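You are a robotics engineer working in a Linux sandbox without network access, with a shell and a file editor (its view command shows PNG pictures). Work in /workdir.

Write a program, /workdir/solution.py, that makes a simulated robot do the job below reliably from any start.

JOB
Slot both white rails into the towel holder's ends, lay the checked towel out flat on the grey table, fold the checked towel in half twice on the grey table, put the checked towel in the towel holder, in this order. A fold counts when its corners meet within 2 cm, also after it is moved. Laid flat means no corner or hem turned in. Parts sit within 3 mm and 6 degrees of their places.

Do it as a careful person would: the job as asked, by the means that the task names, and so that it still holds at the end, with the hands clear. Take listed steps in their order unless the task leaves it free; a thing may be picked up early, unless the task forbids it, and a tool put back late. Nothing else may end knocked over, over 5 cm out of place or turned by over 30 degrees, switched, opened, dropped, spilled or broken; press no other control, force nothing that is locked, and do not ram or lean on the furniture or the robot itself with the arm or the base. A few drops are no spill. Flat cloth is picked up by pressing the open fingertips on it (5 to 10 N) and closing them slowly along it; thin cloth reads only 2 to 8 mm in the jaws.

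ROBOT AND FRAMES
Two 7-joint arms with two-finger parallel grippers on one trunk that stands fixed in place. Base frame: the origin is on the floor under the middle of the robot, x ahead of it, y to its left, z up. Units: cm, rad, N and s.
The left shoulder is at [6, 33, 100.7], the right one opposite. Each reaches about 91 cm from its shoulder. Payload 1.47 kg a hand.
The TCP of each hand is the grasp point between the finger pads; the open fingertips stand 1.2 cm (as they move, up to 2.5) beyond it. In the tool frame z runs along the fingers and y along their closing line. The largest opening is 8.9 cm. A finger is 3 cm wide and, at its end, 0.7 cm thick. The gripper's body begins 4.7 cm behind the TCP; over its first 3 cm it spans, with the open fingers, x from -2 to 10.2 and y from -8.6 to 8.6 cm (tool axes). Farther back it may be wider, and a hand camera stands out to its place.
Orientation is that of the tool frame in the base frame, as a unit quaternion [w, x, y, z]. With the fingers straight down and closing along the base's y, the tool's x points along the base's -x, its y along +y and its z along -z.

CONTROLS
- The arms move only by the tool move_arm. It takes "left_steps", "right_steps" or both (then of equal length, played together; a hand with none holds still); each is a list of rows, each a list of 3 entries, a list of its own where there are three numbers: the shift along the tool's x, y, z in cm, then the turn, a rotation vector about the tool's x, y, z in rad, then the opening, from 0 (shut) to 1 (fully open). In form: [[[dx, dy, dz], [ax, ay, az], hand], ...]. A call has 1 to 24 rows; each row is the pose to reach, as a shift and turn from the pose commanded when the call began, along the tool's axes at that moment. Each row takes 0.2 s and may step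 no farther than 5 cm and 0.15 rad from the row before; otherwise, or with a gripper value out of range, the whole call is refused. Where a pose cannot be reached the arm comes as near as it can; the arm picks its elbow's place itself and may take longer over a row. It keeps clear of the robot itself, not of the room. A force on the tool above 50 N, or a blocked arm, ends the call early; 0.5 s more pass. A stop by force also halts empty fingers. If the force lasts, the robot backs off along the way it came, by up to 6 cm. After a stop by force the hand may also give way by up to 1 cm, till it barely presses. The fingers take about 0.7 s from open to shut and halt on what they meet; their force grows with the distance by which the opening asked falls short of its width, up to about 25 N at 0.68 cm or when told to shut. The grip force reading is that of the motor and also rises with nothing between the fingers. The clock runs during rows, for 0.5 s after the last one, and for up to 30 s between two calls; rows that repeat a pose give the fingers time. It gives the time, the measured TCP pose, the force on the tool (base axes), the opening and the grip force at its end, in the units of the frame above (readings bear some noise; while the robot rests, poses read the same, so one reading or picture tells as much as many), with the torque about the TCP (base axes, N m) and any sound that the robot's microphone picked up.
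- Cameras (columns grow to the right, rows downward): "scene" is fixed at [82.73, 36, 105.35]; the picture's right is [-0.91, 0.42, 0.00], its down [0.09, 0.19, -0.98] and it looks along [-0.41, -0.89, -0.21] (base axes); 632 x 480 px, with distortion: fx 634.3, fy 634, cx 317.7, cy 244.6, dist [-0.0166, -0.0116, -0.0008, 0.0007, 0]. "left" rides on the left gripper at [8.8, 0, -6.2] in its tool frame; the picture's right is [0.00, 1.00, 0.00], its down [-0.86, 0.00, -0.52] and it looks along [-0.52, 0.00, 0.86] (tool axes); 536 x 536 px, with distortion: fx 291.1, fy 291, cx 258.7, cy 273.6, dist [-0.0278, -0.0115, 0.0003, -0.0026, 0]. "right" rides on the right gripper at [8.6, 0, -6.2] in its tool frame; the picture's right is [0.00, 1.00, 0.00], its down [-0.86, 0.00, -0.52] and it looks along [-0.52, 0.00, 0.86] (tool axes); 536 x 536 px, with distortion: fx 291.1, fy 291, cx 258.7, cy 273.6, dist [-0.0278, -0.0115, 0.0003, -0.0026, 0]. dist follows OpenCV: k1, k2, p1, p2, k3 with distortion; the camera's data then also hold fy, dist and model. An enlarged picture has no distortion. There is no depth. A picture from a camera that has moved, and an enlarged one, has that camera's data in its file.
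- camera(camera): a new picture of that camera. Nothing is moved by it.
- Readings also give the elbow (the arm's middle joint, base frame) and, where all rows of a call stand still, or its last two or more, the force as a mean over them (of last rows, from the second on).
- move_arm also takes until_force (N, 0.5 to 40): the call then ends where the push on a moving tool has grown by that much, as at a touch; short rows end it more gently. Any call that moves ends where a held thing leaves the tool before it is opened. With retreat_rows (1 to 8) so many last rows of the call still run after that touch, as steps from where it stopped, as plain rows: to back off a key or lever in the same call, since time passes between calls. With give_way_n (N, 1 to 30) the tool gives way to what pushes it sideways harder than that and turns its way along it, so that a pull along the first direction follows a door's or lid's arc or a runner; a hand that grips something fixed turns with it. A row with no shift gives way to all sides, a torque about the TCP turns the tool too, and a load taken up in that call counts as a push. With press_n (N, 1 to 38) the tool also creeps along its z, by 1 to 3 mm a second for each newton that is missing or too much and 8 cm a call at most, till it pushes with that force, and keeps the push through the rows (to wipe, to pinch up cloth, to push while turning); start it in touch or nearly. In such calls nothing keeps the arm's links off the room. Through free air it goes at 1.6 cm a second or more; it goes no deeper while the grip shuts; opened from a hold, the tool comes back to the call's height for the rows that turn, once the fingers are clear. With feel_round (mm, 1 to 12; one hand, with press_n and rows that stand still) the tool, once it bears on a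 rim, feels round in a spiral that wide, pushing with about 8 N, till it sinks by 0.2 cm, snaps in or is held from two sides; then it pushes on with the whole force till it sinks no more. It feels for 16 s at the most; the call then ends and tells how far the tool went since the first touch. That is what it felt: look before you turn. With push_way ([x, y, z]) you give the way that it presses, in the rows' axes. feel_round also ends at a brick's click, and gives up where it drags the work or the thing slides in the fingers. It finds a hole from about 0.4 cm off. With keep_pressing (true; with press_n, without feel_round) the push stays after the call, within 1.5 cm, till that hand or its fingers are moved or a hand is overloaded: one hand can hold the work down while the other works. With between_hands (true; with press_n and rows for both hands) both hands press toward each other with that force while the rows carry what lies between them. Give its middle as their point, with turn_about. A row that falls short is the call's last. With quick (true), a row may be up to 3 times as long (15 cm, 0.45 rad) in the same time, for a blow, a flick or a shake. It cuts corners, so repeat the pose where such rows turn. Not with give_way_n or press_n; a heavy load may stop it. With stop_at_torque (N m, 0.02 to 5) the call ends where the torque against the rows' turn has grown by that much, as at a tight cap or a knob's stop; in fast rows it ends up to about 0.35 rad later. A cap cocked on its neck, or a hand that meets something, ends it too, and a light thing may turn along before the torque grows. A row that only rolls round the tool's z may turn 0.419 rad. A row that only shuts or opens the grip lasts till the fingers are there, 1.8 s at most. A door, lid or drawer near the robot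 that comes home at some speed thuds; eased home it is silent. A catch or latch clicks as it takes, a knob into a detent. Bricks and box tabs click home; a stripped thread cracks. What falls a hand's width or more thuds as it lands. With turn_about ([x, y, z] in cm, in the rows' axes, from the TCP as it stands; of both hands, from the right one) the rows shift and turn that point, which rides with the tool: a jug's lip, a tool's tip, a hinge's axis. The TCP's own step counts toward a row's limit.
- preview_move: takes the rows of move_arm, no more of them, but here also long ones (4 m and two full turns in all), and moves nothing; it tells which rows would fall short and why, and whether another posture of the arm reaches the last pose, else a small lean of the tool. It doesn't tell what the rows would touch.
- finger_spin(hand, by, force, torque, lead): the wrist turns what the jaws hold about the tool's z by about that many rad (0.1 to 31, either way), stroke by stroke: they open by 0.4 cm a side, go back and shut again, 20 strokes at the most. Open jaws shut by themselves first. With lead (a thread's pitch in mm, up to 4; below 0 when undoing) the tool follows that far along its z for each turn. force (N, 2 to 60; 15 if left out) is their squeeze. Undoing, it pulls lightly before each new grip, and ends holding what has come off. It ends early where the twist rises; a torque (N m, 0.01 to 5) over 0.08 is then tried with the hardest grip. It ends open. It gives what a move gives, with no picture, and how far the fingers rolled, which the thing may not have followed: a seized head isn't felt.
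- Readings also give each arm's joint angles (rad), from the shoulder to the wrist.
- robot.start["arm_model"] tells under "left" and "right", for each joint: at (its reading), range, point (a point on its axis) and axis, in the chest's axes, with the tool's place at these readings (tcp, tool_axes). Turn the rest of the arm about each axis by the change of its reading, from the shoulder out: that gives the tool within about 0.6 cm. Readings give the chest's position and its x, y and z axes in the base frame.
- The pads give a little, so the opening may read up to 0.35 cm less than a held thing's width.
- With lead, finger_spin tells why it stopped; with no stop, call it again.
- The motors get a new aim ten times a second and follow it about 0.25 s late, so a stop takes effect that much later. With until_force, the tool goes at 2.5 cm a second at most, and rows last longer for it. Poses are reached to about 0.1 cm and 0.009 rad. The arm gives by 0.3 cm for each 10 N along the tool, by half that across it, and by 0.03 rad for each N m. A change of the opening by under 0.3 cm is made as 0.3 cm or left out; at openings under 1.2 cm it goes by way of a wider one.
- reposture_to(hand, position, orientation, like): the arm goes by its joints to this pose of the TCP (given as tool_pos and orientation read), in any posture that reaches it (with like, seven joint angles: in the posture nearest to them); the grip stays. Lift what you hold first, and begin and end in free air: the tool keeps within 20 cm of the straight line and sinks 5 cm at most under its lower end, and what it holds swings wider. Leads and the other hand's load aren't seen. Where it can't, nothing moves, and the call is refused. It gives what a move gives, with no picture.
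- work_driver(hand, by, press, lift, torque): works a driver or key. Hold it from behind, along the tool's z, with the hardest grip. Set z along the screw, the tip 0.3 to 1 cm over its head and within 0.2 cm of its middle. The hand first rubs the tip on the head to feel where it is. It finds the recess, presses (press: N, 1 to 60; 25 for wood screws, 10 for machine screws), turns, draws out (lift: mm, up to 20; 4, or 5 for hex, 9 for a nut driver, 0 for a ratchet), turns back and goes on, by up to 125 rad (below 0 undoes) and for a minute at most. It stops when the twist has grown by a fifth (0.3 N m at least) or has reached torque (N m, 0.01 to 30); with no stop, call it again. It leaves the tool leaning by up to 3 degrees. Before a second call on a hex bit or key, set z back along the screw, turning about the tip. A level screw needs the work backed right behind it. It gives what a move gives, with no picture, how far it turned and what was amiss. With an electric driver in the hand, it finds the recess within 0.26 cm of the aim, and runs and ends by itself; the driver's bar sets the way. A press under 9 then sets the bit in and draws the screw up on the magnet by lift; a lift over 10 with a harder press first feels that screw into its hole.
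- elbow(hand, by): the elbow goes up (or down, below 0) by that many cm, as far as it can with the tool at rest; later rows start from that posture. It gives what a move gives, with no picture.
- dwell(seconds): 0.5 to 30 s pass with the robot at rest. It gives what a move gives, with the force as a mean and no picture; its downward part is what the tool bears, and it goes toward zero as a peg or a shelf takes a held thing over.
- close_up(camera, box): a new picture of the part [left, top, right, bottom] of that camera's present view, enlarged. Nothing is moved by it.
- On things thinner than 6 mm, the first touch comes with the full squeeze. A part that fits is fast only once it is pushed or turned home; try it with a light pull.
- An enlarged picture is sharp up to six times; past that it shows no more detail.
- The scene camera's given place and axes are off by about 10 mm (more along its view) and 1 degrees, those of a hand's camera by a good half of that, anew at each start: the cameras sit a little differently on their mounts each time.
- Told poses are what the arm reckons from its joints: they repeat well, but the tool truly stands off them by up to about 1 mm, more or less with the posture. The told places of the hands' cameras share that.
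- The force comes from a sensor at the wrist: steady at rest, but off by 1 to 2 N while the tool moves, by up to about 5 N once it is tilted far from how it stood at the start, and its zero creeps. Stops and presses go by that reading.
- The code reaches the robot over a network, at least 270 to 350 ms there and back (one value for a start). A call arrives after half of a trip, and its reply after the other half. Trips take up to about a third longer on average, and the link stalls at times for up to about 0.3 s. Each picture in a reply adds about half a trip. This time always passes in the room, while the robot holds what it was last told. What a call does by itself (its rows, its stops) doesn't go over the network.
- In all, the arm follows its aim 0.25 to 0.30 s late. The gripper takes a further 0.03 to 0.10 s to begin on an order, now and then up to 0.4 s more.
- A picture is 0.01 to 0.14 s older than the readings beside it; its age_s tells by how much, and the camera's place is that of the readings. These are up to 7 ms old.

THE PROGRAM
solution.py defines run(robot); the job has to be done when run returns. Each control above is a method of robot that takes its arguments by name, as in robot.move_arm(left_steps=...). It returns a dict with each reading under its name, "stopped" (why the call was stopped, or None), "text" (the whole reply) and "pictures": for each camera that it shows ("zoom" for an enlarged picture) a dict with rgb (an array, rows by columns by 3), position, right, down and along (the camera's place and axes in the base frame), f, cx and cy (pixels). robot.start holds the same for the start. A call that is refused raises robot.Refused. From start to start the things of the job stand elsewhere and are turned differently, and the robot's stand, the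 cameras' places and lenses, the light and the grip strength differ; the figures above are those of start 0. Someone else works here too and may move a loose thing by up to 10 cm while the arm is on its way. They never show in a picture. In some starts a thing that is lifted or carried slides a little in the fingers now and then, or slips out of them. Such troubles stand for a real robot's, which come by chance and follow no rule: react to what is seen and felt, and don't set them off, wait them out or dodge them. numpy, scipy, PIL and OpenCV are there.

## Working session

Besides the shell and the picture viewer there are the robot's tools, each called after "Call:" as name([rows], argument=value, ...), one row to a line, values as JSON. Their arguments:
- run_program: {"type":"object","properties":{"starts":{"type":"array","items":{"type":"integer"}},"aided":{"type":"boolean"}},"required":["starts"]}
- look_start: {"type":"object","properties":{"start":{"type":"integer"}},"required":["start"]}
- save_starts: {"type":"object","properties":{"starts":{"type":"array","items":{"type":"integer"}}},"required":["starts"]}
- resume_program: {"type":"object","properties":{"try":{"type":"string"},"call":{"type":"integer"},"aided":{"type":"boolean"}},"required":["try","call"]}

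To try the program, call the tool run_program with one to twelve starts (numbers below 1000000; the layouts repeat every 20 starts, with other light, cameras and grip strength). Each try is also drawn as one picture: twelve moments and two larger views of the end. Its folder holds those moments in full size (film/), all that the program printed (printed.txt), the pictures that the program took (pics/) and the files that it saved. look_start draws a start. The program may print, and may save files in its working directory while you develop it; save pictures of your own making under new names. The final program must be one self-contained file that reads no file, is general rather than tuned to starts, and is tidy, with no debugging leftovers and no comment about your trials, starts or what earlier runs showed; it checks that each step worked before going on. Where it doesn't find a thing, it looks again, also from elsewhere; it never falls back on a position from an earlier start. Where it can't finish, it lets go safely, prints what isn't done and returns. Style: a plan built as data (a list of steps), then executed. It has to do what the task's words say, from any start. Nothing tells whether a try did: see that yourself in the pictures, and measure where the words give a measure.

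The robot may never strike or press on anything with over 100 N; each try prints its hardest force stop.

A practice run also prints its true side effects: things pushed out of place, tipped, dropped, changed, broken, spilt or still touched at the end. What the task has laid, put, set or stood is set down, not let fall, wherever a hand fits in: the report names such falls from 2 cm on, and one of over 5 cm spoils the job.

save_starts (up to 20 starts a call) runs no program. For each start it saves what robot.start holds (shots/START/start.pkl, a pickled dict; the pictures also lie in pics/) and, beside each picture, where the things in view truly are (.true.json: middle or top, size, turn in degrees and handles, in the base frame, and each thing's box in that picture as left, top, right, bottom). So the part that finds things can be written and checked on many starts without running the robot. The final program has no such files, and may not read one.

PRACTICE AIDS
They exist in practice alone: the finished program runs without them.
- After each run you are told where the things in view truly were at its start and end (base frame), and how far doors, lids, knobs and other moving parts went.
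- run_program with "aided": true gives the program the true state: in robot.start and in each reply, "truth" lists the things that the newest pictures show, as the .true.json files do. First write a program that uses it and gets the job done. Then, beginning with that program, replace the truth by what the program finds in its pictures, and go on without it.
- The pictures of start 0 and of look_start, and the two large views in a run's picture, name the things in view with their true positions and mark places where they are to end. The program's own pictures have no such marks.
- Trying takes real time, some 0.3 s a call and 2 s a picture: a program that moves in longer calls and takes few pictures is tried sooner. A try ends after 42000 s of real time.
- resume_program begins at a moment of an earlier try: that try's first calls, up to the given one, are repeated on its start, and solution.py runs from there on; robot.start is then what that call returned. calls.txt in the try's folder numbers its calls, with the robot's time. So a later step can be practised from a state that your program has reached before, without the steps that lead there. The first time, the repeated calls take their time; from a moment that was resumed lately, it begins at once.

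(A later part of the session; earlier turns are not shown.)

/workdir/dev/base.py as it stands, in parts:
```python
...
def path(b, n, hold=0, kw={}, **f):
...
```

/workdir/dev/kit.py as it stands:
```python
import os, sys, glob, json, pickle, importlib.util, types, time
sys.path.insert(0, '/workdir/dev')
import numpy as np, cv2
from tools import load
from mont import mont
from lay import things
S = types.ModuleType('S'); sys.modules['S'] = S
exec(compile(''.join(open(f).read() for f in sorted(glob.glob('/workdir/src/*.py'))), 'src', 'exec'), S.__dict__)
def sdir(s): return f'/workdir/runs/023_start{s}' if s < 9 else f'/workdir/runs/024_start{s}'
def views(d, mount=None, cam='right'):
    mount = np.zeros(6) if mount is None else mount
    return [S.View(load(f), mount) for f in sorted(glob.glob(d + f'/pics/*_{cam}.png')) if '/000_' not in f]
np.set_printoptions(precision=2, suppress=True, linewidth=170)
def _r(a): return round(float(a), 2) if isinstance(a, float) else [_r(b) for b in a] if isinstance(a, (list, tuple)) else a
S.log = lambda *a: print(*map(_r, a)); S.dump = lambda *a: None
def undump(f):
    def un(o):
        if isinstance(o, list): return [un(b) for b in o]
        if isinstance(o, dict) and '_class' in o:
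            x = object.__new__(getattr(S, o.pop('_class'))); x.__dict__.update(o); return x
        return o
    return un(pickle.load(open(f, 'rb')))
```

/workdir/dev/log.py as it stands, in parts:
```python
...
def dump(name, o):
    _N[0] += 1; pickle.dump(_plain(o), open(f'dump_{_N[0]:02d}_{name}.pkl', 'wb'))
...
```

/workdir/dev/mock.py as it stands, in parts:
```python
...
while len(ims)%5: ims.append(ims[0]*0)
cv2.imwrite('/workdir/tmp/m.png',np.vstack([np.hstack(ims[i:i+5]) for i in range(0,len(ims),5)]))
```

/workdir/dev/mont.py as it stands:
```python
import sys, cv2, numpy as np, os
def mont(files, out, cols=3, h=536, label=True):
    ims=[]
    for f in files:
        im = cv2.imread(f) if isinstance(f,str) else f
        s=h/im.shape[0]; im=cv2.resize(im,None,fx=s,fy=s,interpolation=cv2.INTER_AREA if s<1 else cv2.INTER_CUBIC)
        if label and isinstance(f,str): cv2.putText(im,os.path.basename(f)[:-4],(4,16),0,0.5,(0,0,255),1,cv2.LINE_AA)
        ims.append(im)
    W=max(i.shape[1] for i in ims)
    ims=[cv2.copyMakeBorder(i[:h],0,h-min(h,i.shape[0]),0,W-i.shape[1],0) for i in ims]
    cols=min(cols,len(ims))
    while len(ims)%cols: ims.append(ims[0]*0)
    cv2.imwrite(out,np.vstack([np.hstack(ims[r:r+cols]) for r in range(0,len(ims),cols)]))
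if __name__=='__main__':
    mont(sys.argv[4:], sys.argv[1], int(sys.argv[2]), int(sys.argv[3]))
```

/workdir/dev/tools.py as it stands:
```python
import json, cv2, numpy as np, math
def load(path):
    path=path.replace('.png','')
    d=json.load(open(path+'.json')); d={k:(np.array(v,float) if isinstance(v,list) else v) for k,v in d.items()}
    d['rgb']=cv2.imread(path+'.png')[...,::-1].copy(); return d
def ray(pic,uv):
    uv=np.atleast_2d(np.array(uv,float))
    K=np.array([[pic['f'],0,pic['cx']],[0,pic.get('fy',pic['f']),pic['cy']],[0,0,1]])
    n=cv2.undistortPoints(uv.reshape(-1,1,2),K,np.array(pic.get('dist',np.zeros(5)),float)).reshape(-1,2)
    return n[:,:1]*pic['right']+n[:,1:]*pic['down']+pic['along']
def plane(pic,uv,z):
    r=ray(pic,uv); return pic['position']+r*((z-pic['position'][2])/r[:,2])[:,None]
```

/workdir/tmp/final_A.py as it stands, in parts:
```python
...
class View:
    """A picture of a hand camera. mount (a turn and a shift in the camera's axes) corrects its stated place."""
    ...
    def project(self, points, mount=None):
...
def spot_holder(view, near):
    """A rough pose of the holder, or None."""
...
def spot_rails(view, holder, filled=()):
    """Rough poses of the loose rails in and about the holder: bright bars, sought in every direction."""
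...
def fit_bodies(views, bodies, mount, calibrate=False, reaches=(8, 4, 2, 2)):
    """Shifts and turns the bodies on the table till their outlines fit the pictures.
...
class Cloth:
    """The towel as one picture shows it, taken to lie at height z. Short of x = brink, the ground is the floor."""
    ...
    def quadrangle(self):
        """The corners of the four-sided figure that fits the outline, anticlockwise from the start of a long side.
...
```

```bash
cd /workdir/dev; cat > y1.py <<'E'
from kit import *
import multiprocessing as mp, math
S.log=lambda *a:None
def times(d): return {int(l.split()[0]):float(l.split()[1]) for l in open(d+'/calls.txt') if l[0].isdigit()}
def one(a):
    d,f,t=a; p=load(f); v=S.View(p,np.zeros(6))
    u=np.array([258,200.]); from tools import plane
    near=plane(p,u,74)[0][:2]
    try: c=S.Cloth(v,near,15)
    except S.Trouble: return dict(d=d,f=f,t=t,h=p['position'][2]-74,area=0)
    q,stray=c.quadrangle()
    return dict(d=d,f=f,t=t,h=p['position'][2]-74,area=c.area,centre=c.centre,q=q,stray=stray,cut=len(c.cut_at))
if __name__=='__main__':
    L=[]
    for d in sorted(glob.glob(f'/workdir/runs/{sys.argv[1]}_start*')):
        T=times(d)
        for f in sorted(glob.glob(d+'/pics/*_right.png')):
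            n=int(os.path.basename(f)[:3])
            if n: L.append((d,f,T.get(n-1,T.get(n,0))))
    with mp.Pool(2) as P: R=P.map(one,L)
    pickle.dump(R,open(f'/workdir/tmp/y{sys.argv[1]}.pkl','wb'))
    for d in sorted({r['d'] for r in R}):
        print(d[-3:],' '.join(f"{os.path.basename(r['f'])[:3]}@{r['t']:.0f}:{r['area']:.0f}" for r in R if r['d']==d and r['t']>110 and r['area'] and not r['cut']))
E
time python3 y1.py 110
```

```text
348 078@198:290 082@210:289 154@445:981 174@499:1393 186@530:1581 208@590:797
349 076@181:278 078@194:283 080@197:283 149@421:1149 169@471:1515 178@501:1537 202@562:768 234@650:394 241@673:392 259@742:403 263@750:405 267@761:403 287@829:423 336@997:1183 356@1055:1486 365@1076:1400 373@1098:1536 395@1156:769 427@1261:398 434@1285:395 451@1330:408 455@1346:410 459@1352:409 478@1408:441 535@1607:853 542@1631:853 592@1786:1093 609@1833:1477 618@1860:1397 626@1879:1533 648@1928:764
350 100@217:455 401@856:290 405@870:301 462@1068:582 511@1225:1080 530@1277:1579 540@1308:1607 561@1365:815 609@1531:449 614@1544:448 618@1554:435 629@1592:437 639@1627:440 696@1805:1028 715@1863:1582 724@1886:1496 734@1907:1622 754@1982:820 804@2141:443 809@2156:441 813@2166:428 856@2310:665 904@2454:1201 924@2510:1597 934@2538:1621
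351 075@185:276 078@203:293 080@212:282 141@407:394 196@592:394 207@631:397 256@778:410 299@914:483 311@949:493 368@1130:540 373@1148:542 423@1312:856 442@1377:1315 452@1413:1525 454@1419:1528 464@1457:1548 473@1485:1159 485@1521:1181 505@1578:774 524@1639:1329 533@1670:1271 543@1698:1551 555@1727:1556 564@1757:1234 584@1818:888 603@1884:1267 605@1888:1264 607@1893:1265 636@1981:1393 642@1998:1382 688@2156:654 694@2171:665 743@2310:876 762@2362:1313 772@2390:1235 781@2412:1545
352 077@199:291 081@221:295 142@411:1142 164@473:1597 174@506:1611 196@565:817 229@650:432 239@679:431 252@727:423 267@791:463 271@803:464 276@816:445 296@866:486 357@1083:407 367@1117:412 395@1182:382 467@1431:448 494@1499:320 552@1718:554 600@1872:1042 619@1940:1574 628@1973:1600 637@2003:1599 647@2038:1605 657@2077:1258 675@2129:1086 694@2193:1486 703@2229:1422 713@2265:1584 735@2337:1628 745@2376:1339
353 076@190:279 080@206:280 149@393:631 204@589:816 222@648:1219 231@685:1148 241@721:1531 255@772:1524 264@804:1270 283@868:924 300@933:1238 310@967:1539 320@995:1535 343@1088:1529 353@1121:1127 372@1181:758 389@1235:1185 398@1272:1171 407@1294:1487 433@1372:1487 438@1388:1480 487@1563:756 504@1626:1241 512@1659:1256 514@1667:1254 516@1672:1254 525@1703:1124 542@1750:864 559@1804:1177 567@1831:1148 577@1856:1536 598@1919:774 645@2062:434 649@2084:434 653@2097:437 703@2261:475 709@2284:482 757@2451:755 774@2519:1220 783@2554:1390 785@2561:1387 795@2601:1442 803@2622:1116 812@2656:994 829@2702:811 846@2745:1241 854@2770:1163 862@2791:1544 875@2824:1536
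354 076@185:274 080@206:273 140@398:1131 161@461:1428 172@488:1351 182@515:1497 203@573:745
355 096@241:280 098@245:283 100@250:283 157@438:1148 179@506:1487 189@536:1521 199@571:1527 224@661:1551 233@691:1159 254@756:633 304@922:1047 326@1001:1428 335@1027:1537 345@1067:1541 356@1104:1542 365@1134:1189 384@1193:1052 403@1249:1505 413@1279:1550 422@1298:1552 437@1345:1561
356 075@184:279 078@201:288 080@210:285 151@431:483 202@584:432 245@726:444 306@911:1053 326@968:1509 336@995:1535 356@1048:772
357 107@269:287 112@284:290 177@493:1194 198@544:1568 208@575:1590 230@638:808
358 116@280:279 119@295:288 121@304:283 186@515:1118 207@568:1415 217@600:1553 238@664:779 272@760:413 280@798:411 295@849:428 299@859:428 303@870:420 323@936:475 374@1106:499 429@1288:874 435@1308:882 484@1472:1110 503@1520:1446 513@1553:1552 522@1574:1556 537@1615:1566
359 128@300:284 133@315:291 209@567:1192 229@635:1546 239@659:1567 249@682:1572 263@716:1582 283@776:800 315@877:422 323@910:420 338@965:446 343@977:446 347@992:434 367@1052:501 433@1263:421 438@1285:427 485@1439:719 492@1462:724 548@1626:1239 567@1675:1555 577@1700:1589 597@1751:804 639@1873:778 687@2034:430 692@2051:431 696@2062:427 745@2207:1194 763@2255:1526 772@2283:1465 782@2309:1589 802@2375:792 852@2529:772 899@2669:1177 918@2727:1539
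real	0m38.125s
user	1m10.468s
sys	0m3.803s
```

```bash
cd /workdir/dev; cat > y2.py <<'E'
from kit import *
def table(run='110'):
    R=pickle.load(open(f'/workdir/tmp/y{run}.pkl','rb'))
    for d in {r['d'] for r in R}:
        T=[(int(l.split()[0]),float(l.split()[1])) for l in open(d+'/calls.txt') if 'camera' in l]
        for r,(c,t) in zip([r for r in R if r['d']==d],T): r['t']=t; r['call']=c; r['n']=int(os.path.basename(r['f']).split('_')[0]); r['s']=int(d.split('start')[1])
    return R
def crop(r,half=17,z=74.8,px=400,centre=None):
    p=load(r['f']); v=S.View(p,np.zeros(6)); c=r['centre'] if centre is None else centre
    g=np.linspace(half,-half,px); X,Y=np.meshgrid(g,g,indexing='ij')
    uv=v.project(np.stack([c[0]+X,c[1]+Y,0*X+z],-1).reshape(-1,3)).reshape(px,px,2).astype(np.float32)
    im=cv2.remap(np.ascontiguousarray(p['rgb'][...,::-1]),uv[...,0],uv[...,1],cv2.INTER_CUBIC)
    cv2.putText(im,f"{r['s']} #{r['n']} t{r['t']:.0f}",(4,16),0,.55,(0,0,255),2,cv2.LINE_AA); return im
if __name__=='__main__':
    R=table(os.environ.get('RUN','110'))
    if len(sys.argv)==1:
        for s in sorted({r['s'] for r in R}):
            print(s,' '.join(f"{r['n']}@{r['t']:.0f}:{r['area']:.0f}" for r in R if r['s']==s and r['t']>110 and r['area']>330 and not r['cut']))
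    else:
        half,cols,px=map(int,sys.argv[1:4]); ims=[]
        for a in sys.argv[4:]:
            s,ns=a.split(':')
            for n in ns.split(','): ims.append(crop([r for r in R if r['s']==int(s) and r['n']==int(n)][0],half,px=px))
        mont(ims,'/workdir/tmp/m.png',cols,px)
E
python3 y2.py
```

```text
348 154@324:981 174@387:1393 186@419:1581 208@484:797 239@558:418 246@577:418 257@603:416 272@644:432
349 149@309:1149 169@374:1515 178@401:1537 202@456:768 234@537:394 241@555:392 259@597:403 263@606:405 267@615:403 287@673:423 336@830:1183 356@903:1486 365@930:1400 373@959:1536 395@1016:769 427@1098:398 434@1118:395 451@1157:408 455@1165:410 459@1174:409 478@1239:441 535@1406:853 542@1422:853 592@1582:1093 609@1652:1477 618@1680:1397 626@1709:1533 648@1766:764 678@1847:389 685@1865:387 697@1890:385 713@1928:402
350 1006@196:455 462@937:582 511@1117:1080 530@1148:1579 540@1206:1607 561@1328:815 609@1349:449 614@1360:448 618@1398:435 629@1432:437 639@1478:440 696@1675:1028 715@1704:1582 724@1734:1496 734@1786:1622 754@1919:820 804@1938:443 809@1950:441 813@1995:428 856@2125:665 904@2310:1201 924@2341:1597 934@2396:1621 954@2476:819 985@2502:418 992@2544:420
351 141@302:394 196@465:394 207@496:397 256@646:410 299@765:483 311@802:493 368@965:540 373@976:542 423@1136:856 442@1205:1315 452@1236:1525 454@1238:1528 464@1263:1548 473@1294:1159 485@1328:1181 505@1392:774 524@1458:1329 533@1486:1271 543@1518:1551 555@1546:1556 564@1578:1234 584@1639:888 603@1697:1267 605@1699:1264 607@1701:1265 636@1781:1393 642@1798:1382 688@1942:654 694@1954:665 743@2117:876 762@2178:1313 772@2207:1235 781@2238:1545 802@2291:767 834@2373:405 841@2393:405 857@2433:417
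352 142@307:1142 164@370:1597 174@400:1611 196@458:817 229@546:432 239@567:431 252@595:423 267@637:463 271@647:464 276@657:445 296@721:486 357@903:407 367@937:412 395@1027:382 467@1234:448 552@1494:554 600@1656:1042 619@1732:1574 628@1761:1600 637@1790:1599 647@1816:1605 657@1848:1258 675@1906:1086 694@1975:1486 703@2005:1422 713@2038:1584 735@2110:1628 745@2140:1339 763@2201:1218 782@2267:1557 791@2297:1612 800@2328:1617 821@2395:1625
353 149@298:631 204@445:816 222@508:1219 231@538:1148 241@569:1531 255@608:1524 264@639:1270 283@701:924 300@764:1238 310@795:1539 320@826:1535 343@903:1529 353@934:1127 372@995:758 389@1060:1185 398@1088:1171 407@1121:1487 433@1194:1487 438@1206:1480 487@1356:756 504@1414:1241 512@1445:1256 514@1447:1254 516@1449:1254 525@1479:1124 542@1541:864 559@1603:1177 567@1632:1148 577@1667:1536 598@1732:774 645@1865:434 649@1876:434 653@1886:437 703@2041:475 709@2054:482 757@2207:755 774@2271:1220 783@2303:1390 785@2305:1387 795@2335:1442 803@2365:1116 812@2393:994 829@2461:811 846@2525:1241 854@2554:1163 862@2586:1544 875@2626:1536 895@2687:770 924@2766:396 932@2783:396 942@2808:392 956@2846:423
354 140@293:1131 161@357:1428 172@385:1351 182@416:1497 203@470:745 235@545:381 243@565:381 258@602:397 262@612:397
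355 157@324:1148 179@393:1487 189@423:1521 199@452:1527 224@516:1551 233@546:1159 254@612:633 304@766:1047 326@836:1428 335@867:1537 345@897:1541 356@922:1542 365@952:1189 384@1015:1052 403@1080:1505 413@1111:1550 422@1142:1552 437@1186:1561 457@1242:775 489@1328:408 497@1348:407 511@1385:411
356 151@330:483 202@476:432 245@586:444 306@766:1053 326@831:1509 336@861:1535 356@911:772 387@995:396 396@1016:397 410@1051:420
357 177@372:1194 198@436:1568 208@464:1590 230@520:808 262@606:426 270@626:425 286@664:442
358 186@386:1118 207@453:1415 217@485:1553 238@540:779 272@632:413 280@653:411 295@688:428 299@698:428 303@707:420 323@771:475 374@936:499 429@1107:874 435@1120:882 484@1280:1110 503@1340:1446 513@1371:1552 522@1404:1556 537@1448:1566 557@1502:786 588@1584:412 595@1604:409 610@1640:429
359 209@428:1192 229@495:1546 239@525:1567 249@557:1572 263@594:1582 283@654:800 315@732:422 323@751:420 338@792:446 343@802:446 347@812:434 367@878:501 433@1083:421 438@1095:427 485@1245:719 492@1264:724 548@1446:1239 567@1507:1555 577@1536:1589 597@1589:804 639@1695:778 687@1813:430 692@1828:431 696@1839:427 745@1996:1194 763@2062:1526 772@2093:1465 782@2123:1589 802@2176:792 852@2309:772 899@2450:1177 918@2511:1539 927@2541:1580 947@2597:810 994@2735:435
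```

```bash
cd /workdir/dev; python3 y2.py 17 4 440 349:202,234,241,259 349:395,427,434,451 349:648,678,697,713 352:196,229,252,267
```

```text
(no output)
```

View /workdir/tmp/m.png

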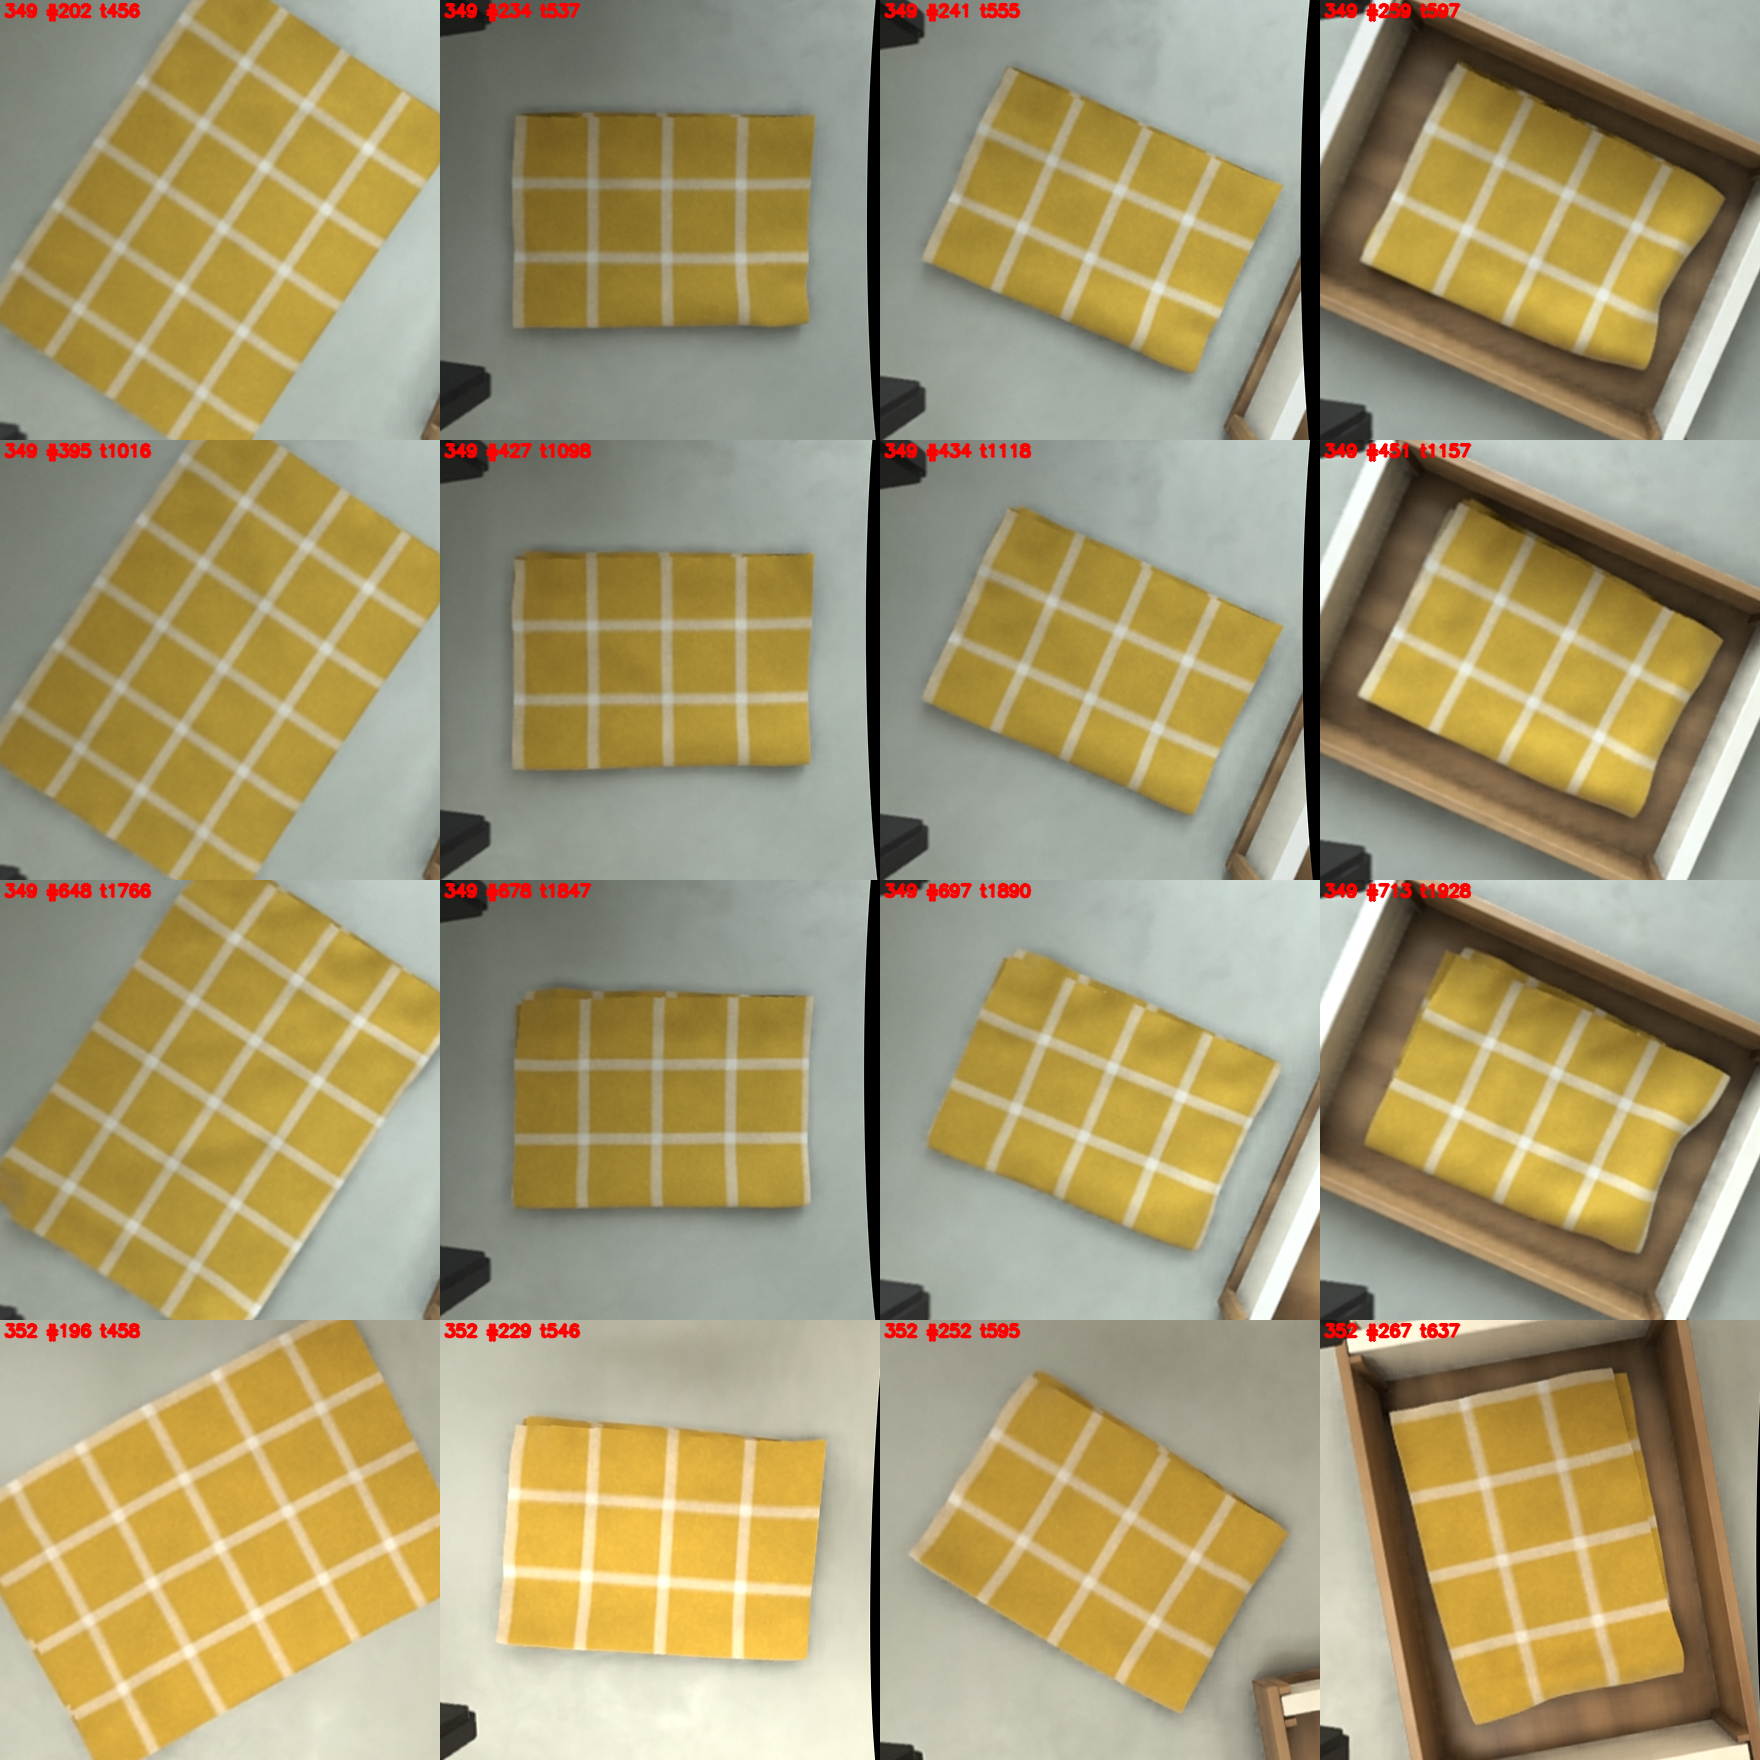

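```bash
cd /workdir; grep -n "def calibrate" -B32 -A48 src/40_rails.py | cut -d- -f2- | cut -c1-170; sed -n 8,33p src/20_view.py; sed -n 64,96p src/20_view.py; grep -n "mount" src/40_rails.py | cut -c1-170
```

```text
    return replace(Aim.of(rail.centre - axes @ (held.centre + [0, 0, back]), axes), gap=gap)


class HolderWork:
    """Keeps track of the holder and slots its rails, with the right hand."""

    def __init__(self, arms, eye):
        self.arms, self.eye = arms, eye
        self.holder = self.overview = self.held = None
        self.loose, self.filled = [], []

    def search(self):
        for spot in SEARCH_SPOTS:
            self.holder = spot_holder(self.eye.look(spot, 55), spot)
            if self.holder:
                return
        raise Trouble("the towel holder is not in sight")

    def view_from_above(self):
        """A picture with the holder in its middle; the holder's rough pose is taken from it."""
        for _ in range(4):
            if self.holder is None:
                self.search()
            before = self.holder
            view = self.eye.look(before.centre, 38, closing_yaw("right", before.centre, heading(before.angle)))
            self.holder = spot_holder(view, before.centre)
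            if self.holder:
                self.holder = holder_at(self.holder.centre, nearest_turn(self.holder.angle, before.angle))
                if np.linalg.norm(self.holder.centre - before.centre) < 5:
                    return view
        raise Trouble("the towel holder could not be brought into view")

58:    def calibrate(self):
        """Finds how the camera really sits on its mount, from pictures of the holder taken all round."""
        views = [self.view_from_above()]
        bodies = [self.holder] + spot_rails(views[0], self.holder)
        centre = self.holder.centre[:2]
        for turn, distance, aside in ((-PI / 2, 30, 0), (-0.3, 42, 11), (0.3, 42, -11), (PI / 2, 24, 0)):
            yaw = easy_yaw("right", centre) + turn
            views.append(self.eye.look(centre + aside * left_of(heading(yaw)), distance, yaw))
        bodies, mount, shares = fit_bodies(views, bodies, np.zeros(6), True, (20, 12, 6, 3, 2, 2))
        log("calibrated", mount, shares, bodies[0].centre, math.degrees(bodies[0].angle))
        if shares[0] < 0.55 or max(abs(mount) / MOUNT_SPREAD) > 4:
            raise Trouble("the pictures of the towel holder do not agree")
        self.eye.mount, self.holder = mount, bodies[0]

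    def inspect(self):
        """Looks where the holder is, whether the rails pushed home are still there, and where loose ones are.

        A loose rail that lies across the holder or near an end comes first, since it is in the other's way.
        """
        self.overview = self.view_from_above()
        self.holder, share = locate_holder(self.overview, self.holder)
        if share < 0.4:
            raise Trouble("the towel holder's outline could not be made out")
        self.filled = [end for end in self.filled if is_seated(self.overview, self.holder, end)]
        self.loose = sorted(spot_rails(self.overview, self.holder, self.filled), reverse=True,
                            key=lambda rail: abs(math.sin(rail.angle - self.holder.angle)) + abs(self.holder.to_local(rail.centre)[0]) / 20)
        log("inspect", share, self.holder.centre, self.filled, [self.holder.to_local(b.centre) for b in self.loose])

    def choose_way(self):
        """Which slot the first loose rail goes to, the wall that the camera is to be over, and the yaw to grip with.

        The turn on the way is to pass by the other rail, and the wrist is to stay well within its range.
        """
        rail, ways = self.loose[0], []
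        for end, half_turns, side in itertools.product({1, -1} - set(self.filled), (0, 1), (1, -1)):
            spot = self.holder.to_world([end * (SLOT_OFFSET - SIGHT_INWARD), 0, 0])
            yaw = nearest_turn(rail.angle + half_turns * PI, easy_yaw("right", rail.centre), 2 * PI)
            turn = nearest_turn(self.holder.angle + side * PI / 2 - yaw, 0, 2 * PI)
            swept = at_height([spot[:2] + along * heading(yaw + share * turn)
                               for along in range(-10, 11) for share in np.linspace(0, 1, 10)], TABLE_Z)
            crosses = any((abs(other.to_local(swept)[:, :2]) < RAIL_SIZE[:2] / 2 + 0.3).all(1).any()
                          for other in self.loose[1:])
            strain = max(abs(yaw - easy_yaw("right", rail.centre)), abs(yaw + turn - easy_yaw("right", spot)))
            ways.append((strain + 10 * (strain > 2.45) + 2 * crosses + 0.2 * abs(turn), end, side, yaw))
        return min(ways)[1:]

    def examine_rail(self, yaw):
        """The first loose rail's full pose, from pictures of both its sides; its x points against the yaw."""
        rough = rail_at(self.loose[0].centre, yaw + PI)
def tone(colours):
    red, green, blue = np.moveaxis(np.log(colours + 4.0), -1, 0)
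    return np.stack([red - green, green - blue, green], axis=-1)


class View:
    """A picture of a hand camera. mount (a turn and a shift in the camera's axes) corrects its stated place."""

    def __init__(self, picture, mount, hand_open=True):
        self.hand_open = hand_open
        self.rgb = np.asarray(picture["rgb"])
        self.mount = mount
        self.stated_place = np.array(picture["position"], float)
        self.stated_axes = np.array([picture["right"], picture["down"], picture["along"]], float).T
        self.focal = np.array([picture["f"], picture.get("fy", picture["f"])], float)
        self.middle = np.array([picture["cx"], picture["cy"]], float)
        self.dist = np.array(picture.get("dist", np.zeros(5)), float)
        tones = tone(self.rgb[:int(self.middle[1]):4, ::4].astype(np.float32)).reshape(-1, 3)
        pale = tones[(tones[:, 0] < 0.13) & (abs(tones[:, 1] - 0.1) < 0.17) & (tones[:, 2] > 4.4)]
        self.table_tone = np.median(pale if len(pale) else tones, axis=0)

    def pose(self, mount=None):
        mount = self.mount if mount is None else mount
        return (self.stated_place + self.stated_axes @ mount[3:],
                self.stated_axes @ Rotation.from_rotvec(mount[:3]).as_matrix())

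class Eye:
    """The right hand's camera."""

    def __init__(self, arms):
        self.arms = arms
        self.mount = np.zeros(6)

    def snap(self):
        picture = self.arms.call("camera", camera="right")["pictures"]["right"]
        return View(picture, self.mount, self.arms.width("right") > 8)

    @staticmethod
    def aim_at(target, distance, yaw):
        """A pose that has the target amid the clear part of the picture, as steeply as the arm can."""
        for slant in np.arange(0.0, 1.0, 0.05):
            lean = -CLEAR_TILT * heading(yaw) + slant * outward("right", target)
            axes = orientation(yaw, lean)
            pos = np.asarray(target) - axes @ (distance * CLEAR_WAY + LENS)
            if stretch("right", pos, axes) <= WRIST_RANGE:
                break
        return Aim(pos, yaw, FULL_GAP, lean)

    def look(self, target, distance, yaw=PI / 2):
        """A picture of the target, from as near to the chosen pose as the arm comes."""
        leg = {"right": self.aim_at(at_height(target, TABLE_Z), distance, yaw)}
        try:
            self.arms.go(leg, rest=1)
        except OutOfReach:
            self.arms.park(["right"])
            with contextlib.suppress(OutOfReach):
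                self.arms.go(leg, rest=1)
        return self.snap()

59:        """Finds how the camera really sits on its mount, from pictures of the holder taken all round."""
66:        bodies, mount, shares = fit_bodies(views, bodies, np.zeros(6), True, (20, 12, 6, 3, 2, 2))
67:        log("calibrated", mount, shares, bodies[0].centre, math.degrees(bodies[0].angle))
68:        if shares[0] < 0.55 or max(abs(mount) / MOUNT_SPREAD) > 4:
70:        self.eye.mount, self.holder = mount, bodies[0]
148:        bodies, _, shares = fit_bodies([self.eye.snap()], bodies, self.eye.mount)
206:        expected, views, mount = self.rail_in_hand(), [self.eye.snap()], self.eye.mount
207:        rail, holder = fit_bodies(views, [expected, holder_at(self.holder.centre, self.holder.angle)], mount, reaches=(40, 20, 10))[0]
208:        (rail, holder), _, shares = fit_bodies(views, [rail, replace(holder, play=CLOSE_BY)], mount, reaches=(5, 2, 2))
```

```bash
cd /workdir/dev; sed -i "s/for r,(c,t) in zip(\[r for r in R if r\['d'\]==d\],T)/for r,(c,t) in zip(sorted([r for r in R if r['d']==d],key=lambda r:int(os.path.basename(r['f']).split('_')[0])),T)/; s/^    return R$/    return sorted(R,key=lambda r:(r['s'],r['n']))/" y2.py; cat > y3.py <<'E'
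from y2 import *
import multiprocessing as mp
from tools import plane
S.log=lambda *a:None
def calib(rs):
    for k in range(0,5):
        vs=[S.View(load(r['f']),np.zeros(6)) for r in rs[k:k+5]]
        hs=[r['h'] for r in rs[k:k+5]]
        if not (hs[4]<hs[1]<hs[0]<hs[2]): continue
        c=plane(load(rs[k]['f']),[258,200.],74)[0]
        h=S.spot_holder(vs[0],c); bodies=[h]+S.spot_rails(vs[0],h)
        b,m,sh=S.fit_bodies(vs,bodies,np.zeros(6),True,(20,12,6,3,2,2))
        return rs[0]['s'],m,b[0].centre,b[0].angle,sh
if __name__=='__main__':
    run=os.environ.get('RUN','110'); R=table(run)
    with mp.Pool(2) as P: C=P.map(calib,[[r for r in R if r['s']==s] for s in sorted({r['s'] for r in R})])
    for c in C: print(c)
    pickle.dump({c[0]:c[1] for c in C},open(f'/workdir/tmp/mount{run}.pkl','wb'))
E
time python3 y3.py; python3 y2.py | grep ^350
```

```text
(348, array([ 0.  ,  0.01, -0.  , -0.12,  0.15, -0.2 ]), array([ 55.57, -29.61,  74.  ]), -0.6565906032255036, [np.float64(0.9705093833780161), np.float64(0.8777777777777778), np.float64(0.98)])
(349, array([-0.  ,  0.01,  0.  ,  0.22,  0.75, -0.78]), array([ 41.61, -48.96,  74.  ]), 1.1524394293592743, [np.float64(0.941358024691358), np.float64(1.0), np.float64(0.9690949227373068)])
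(350, array([ 0.  , -0.  ,  0.  , -0.03,  0.44,  0.59]), array([ 56.87, -55.58,  74.  ]), -0.20528759499447405, [np.float64(0.9040219378427788), np.float64(0.9555555555555556), np.float64(0.9266666666666666)])
(351, array([-0.01,  0.  ,  0.  , -0.  , -0.23, -0.58]), array([ 55.14, -57.65,  74.  ]), -0.036604921702748816, [np.float64(0.991635687732342), np.float64(0.8177777777777778), np.float64(0.9111111111111111)])
(352, array([0.  , 0.01, 0.  , 0.51, 0.09, 0.36]), array([ 48.36, -33.44,  74.  ]), 0.18370969116161975, [np.float64(0.9730983302411874), np.float64(0.9644444444444444), np.float64(0.9044444444444445)])
(353, array([ 0.  , -0.01, -0.01,  0.19,  0.07, -0.88]), array([ 47.07, -60.19,  74.  ]), 1.4050779032913752, [np.float64(0.9735159817351599), np.float64(0.9955357142857143), np.float64(0.933920704845815)])
(354, array([ 0.01, -0.01,  0.01,  0.45,  0.21, -1.56]), array([ 48.64, -38.45,  74.  ]), 1.2299427455959202, [np.float64(0.9550239234449761), np.float64(1.0), np.float64(0.9933333333333333)])
(355, array([ 0.02,  0.  , -0.  , -0.08,  0.12, -0.49]), array([ 56.  , -51.72,  74.  ]), 0.28005837526110966, [np.float64(0.9871441689623508), np.float64(0.9333333333333333), np.float64(0.9644444444444444)])
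(356, array([-0.  , -0.  ,  0.01,  0.07,  0.17, -0.51]), array([ 44.75, -53.38,  74.  ]), 0.04944675594753768, [np.float64(0.972922502334267), np.float64(0.9066666666666666), np.float64(0.92)])
(357, array([ 0.  , -0.01,  0.01,  0.31, -0.52, -0.09]), array([ 51.9 , -41.19,  74.  ]), 0.006288593616106532, [np.float64(0.9882988298829883), np.float64(0.98), np.float64(0.8733333333333333)])
(358, array([ 0.  ,  0.  ,  0.01, -0.11,  0.17, -0.3 ]), array([ 50.82, -49.99,  74.  ]), 0.5388904443101225, [np.float64(0.9899817850637522), np.float64(0.9931506849315068), np.float64(0.968609865470852)])
(359, array([ 0.  , -0.  , -0.  ,  0.06, -0.01, -0.01]), array([ 47.14, -39.55,  74.  ]), -0.6976069006459789, [np.float64(0.9737582005623243), np.float64(0.9644444444444444), np.float64(0.9511111111111111)])
350 462@892:582 511@1047:1080 530@1117:1579 540@1148:1607 561@1208:815 609@1334:449 614@1349:448 618@1360:435 629@1398:437 639@1432:440 696@1606:1028 715@1675:1582 724@1704:1496 734@1734:1622 754@1789:820 804@1924:443 809@1938:441 813@1950:428 856@2078:665 904@2237:1201 924@2310:1597 934@2341:1621 954@2398:819 985@2481:418 992@2502:420 1006@2544:455
real	0m54.880s
user	1m48.137s
sys	0m0.452s
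```

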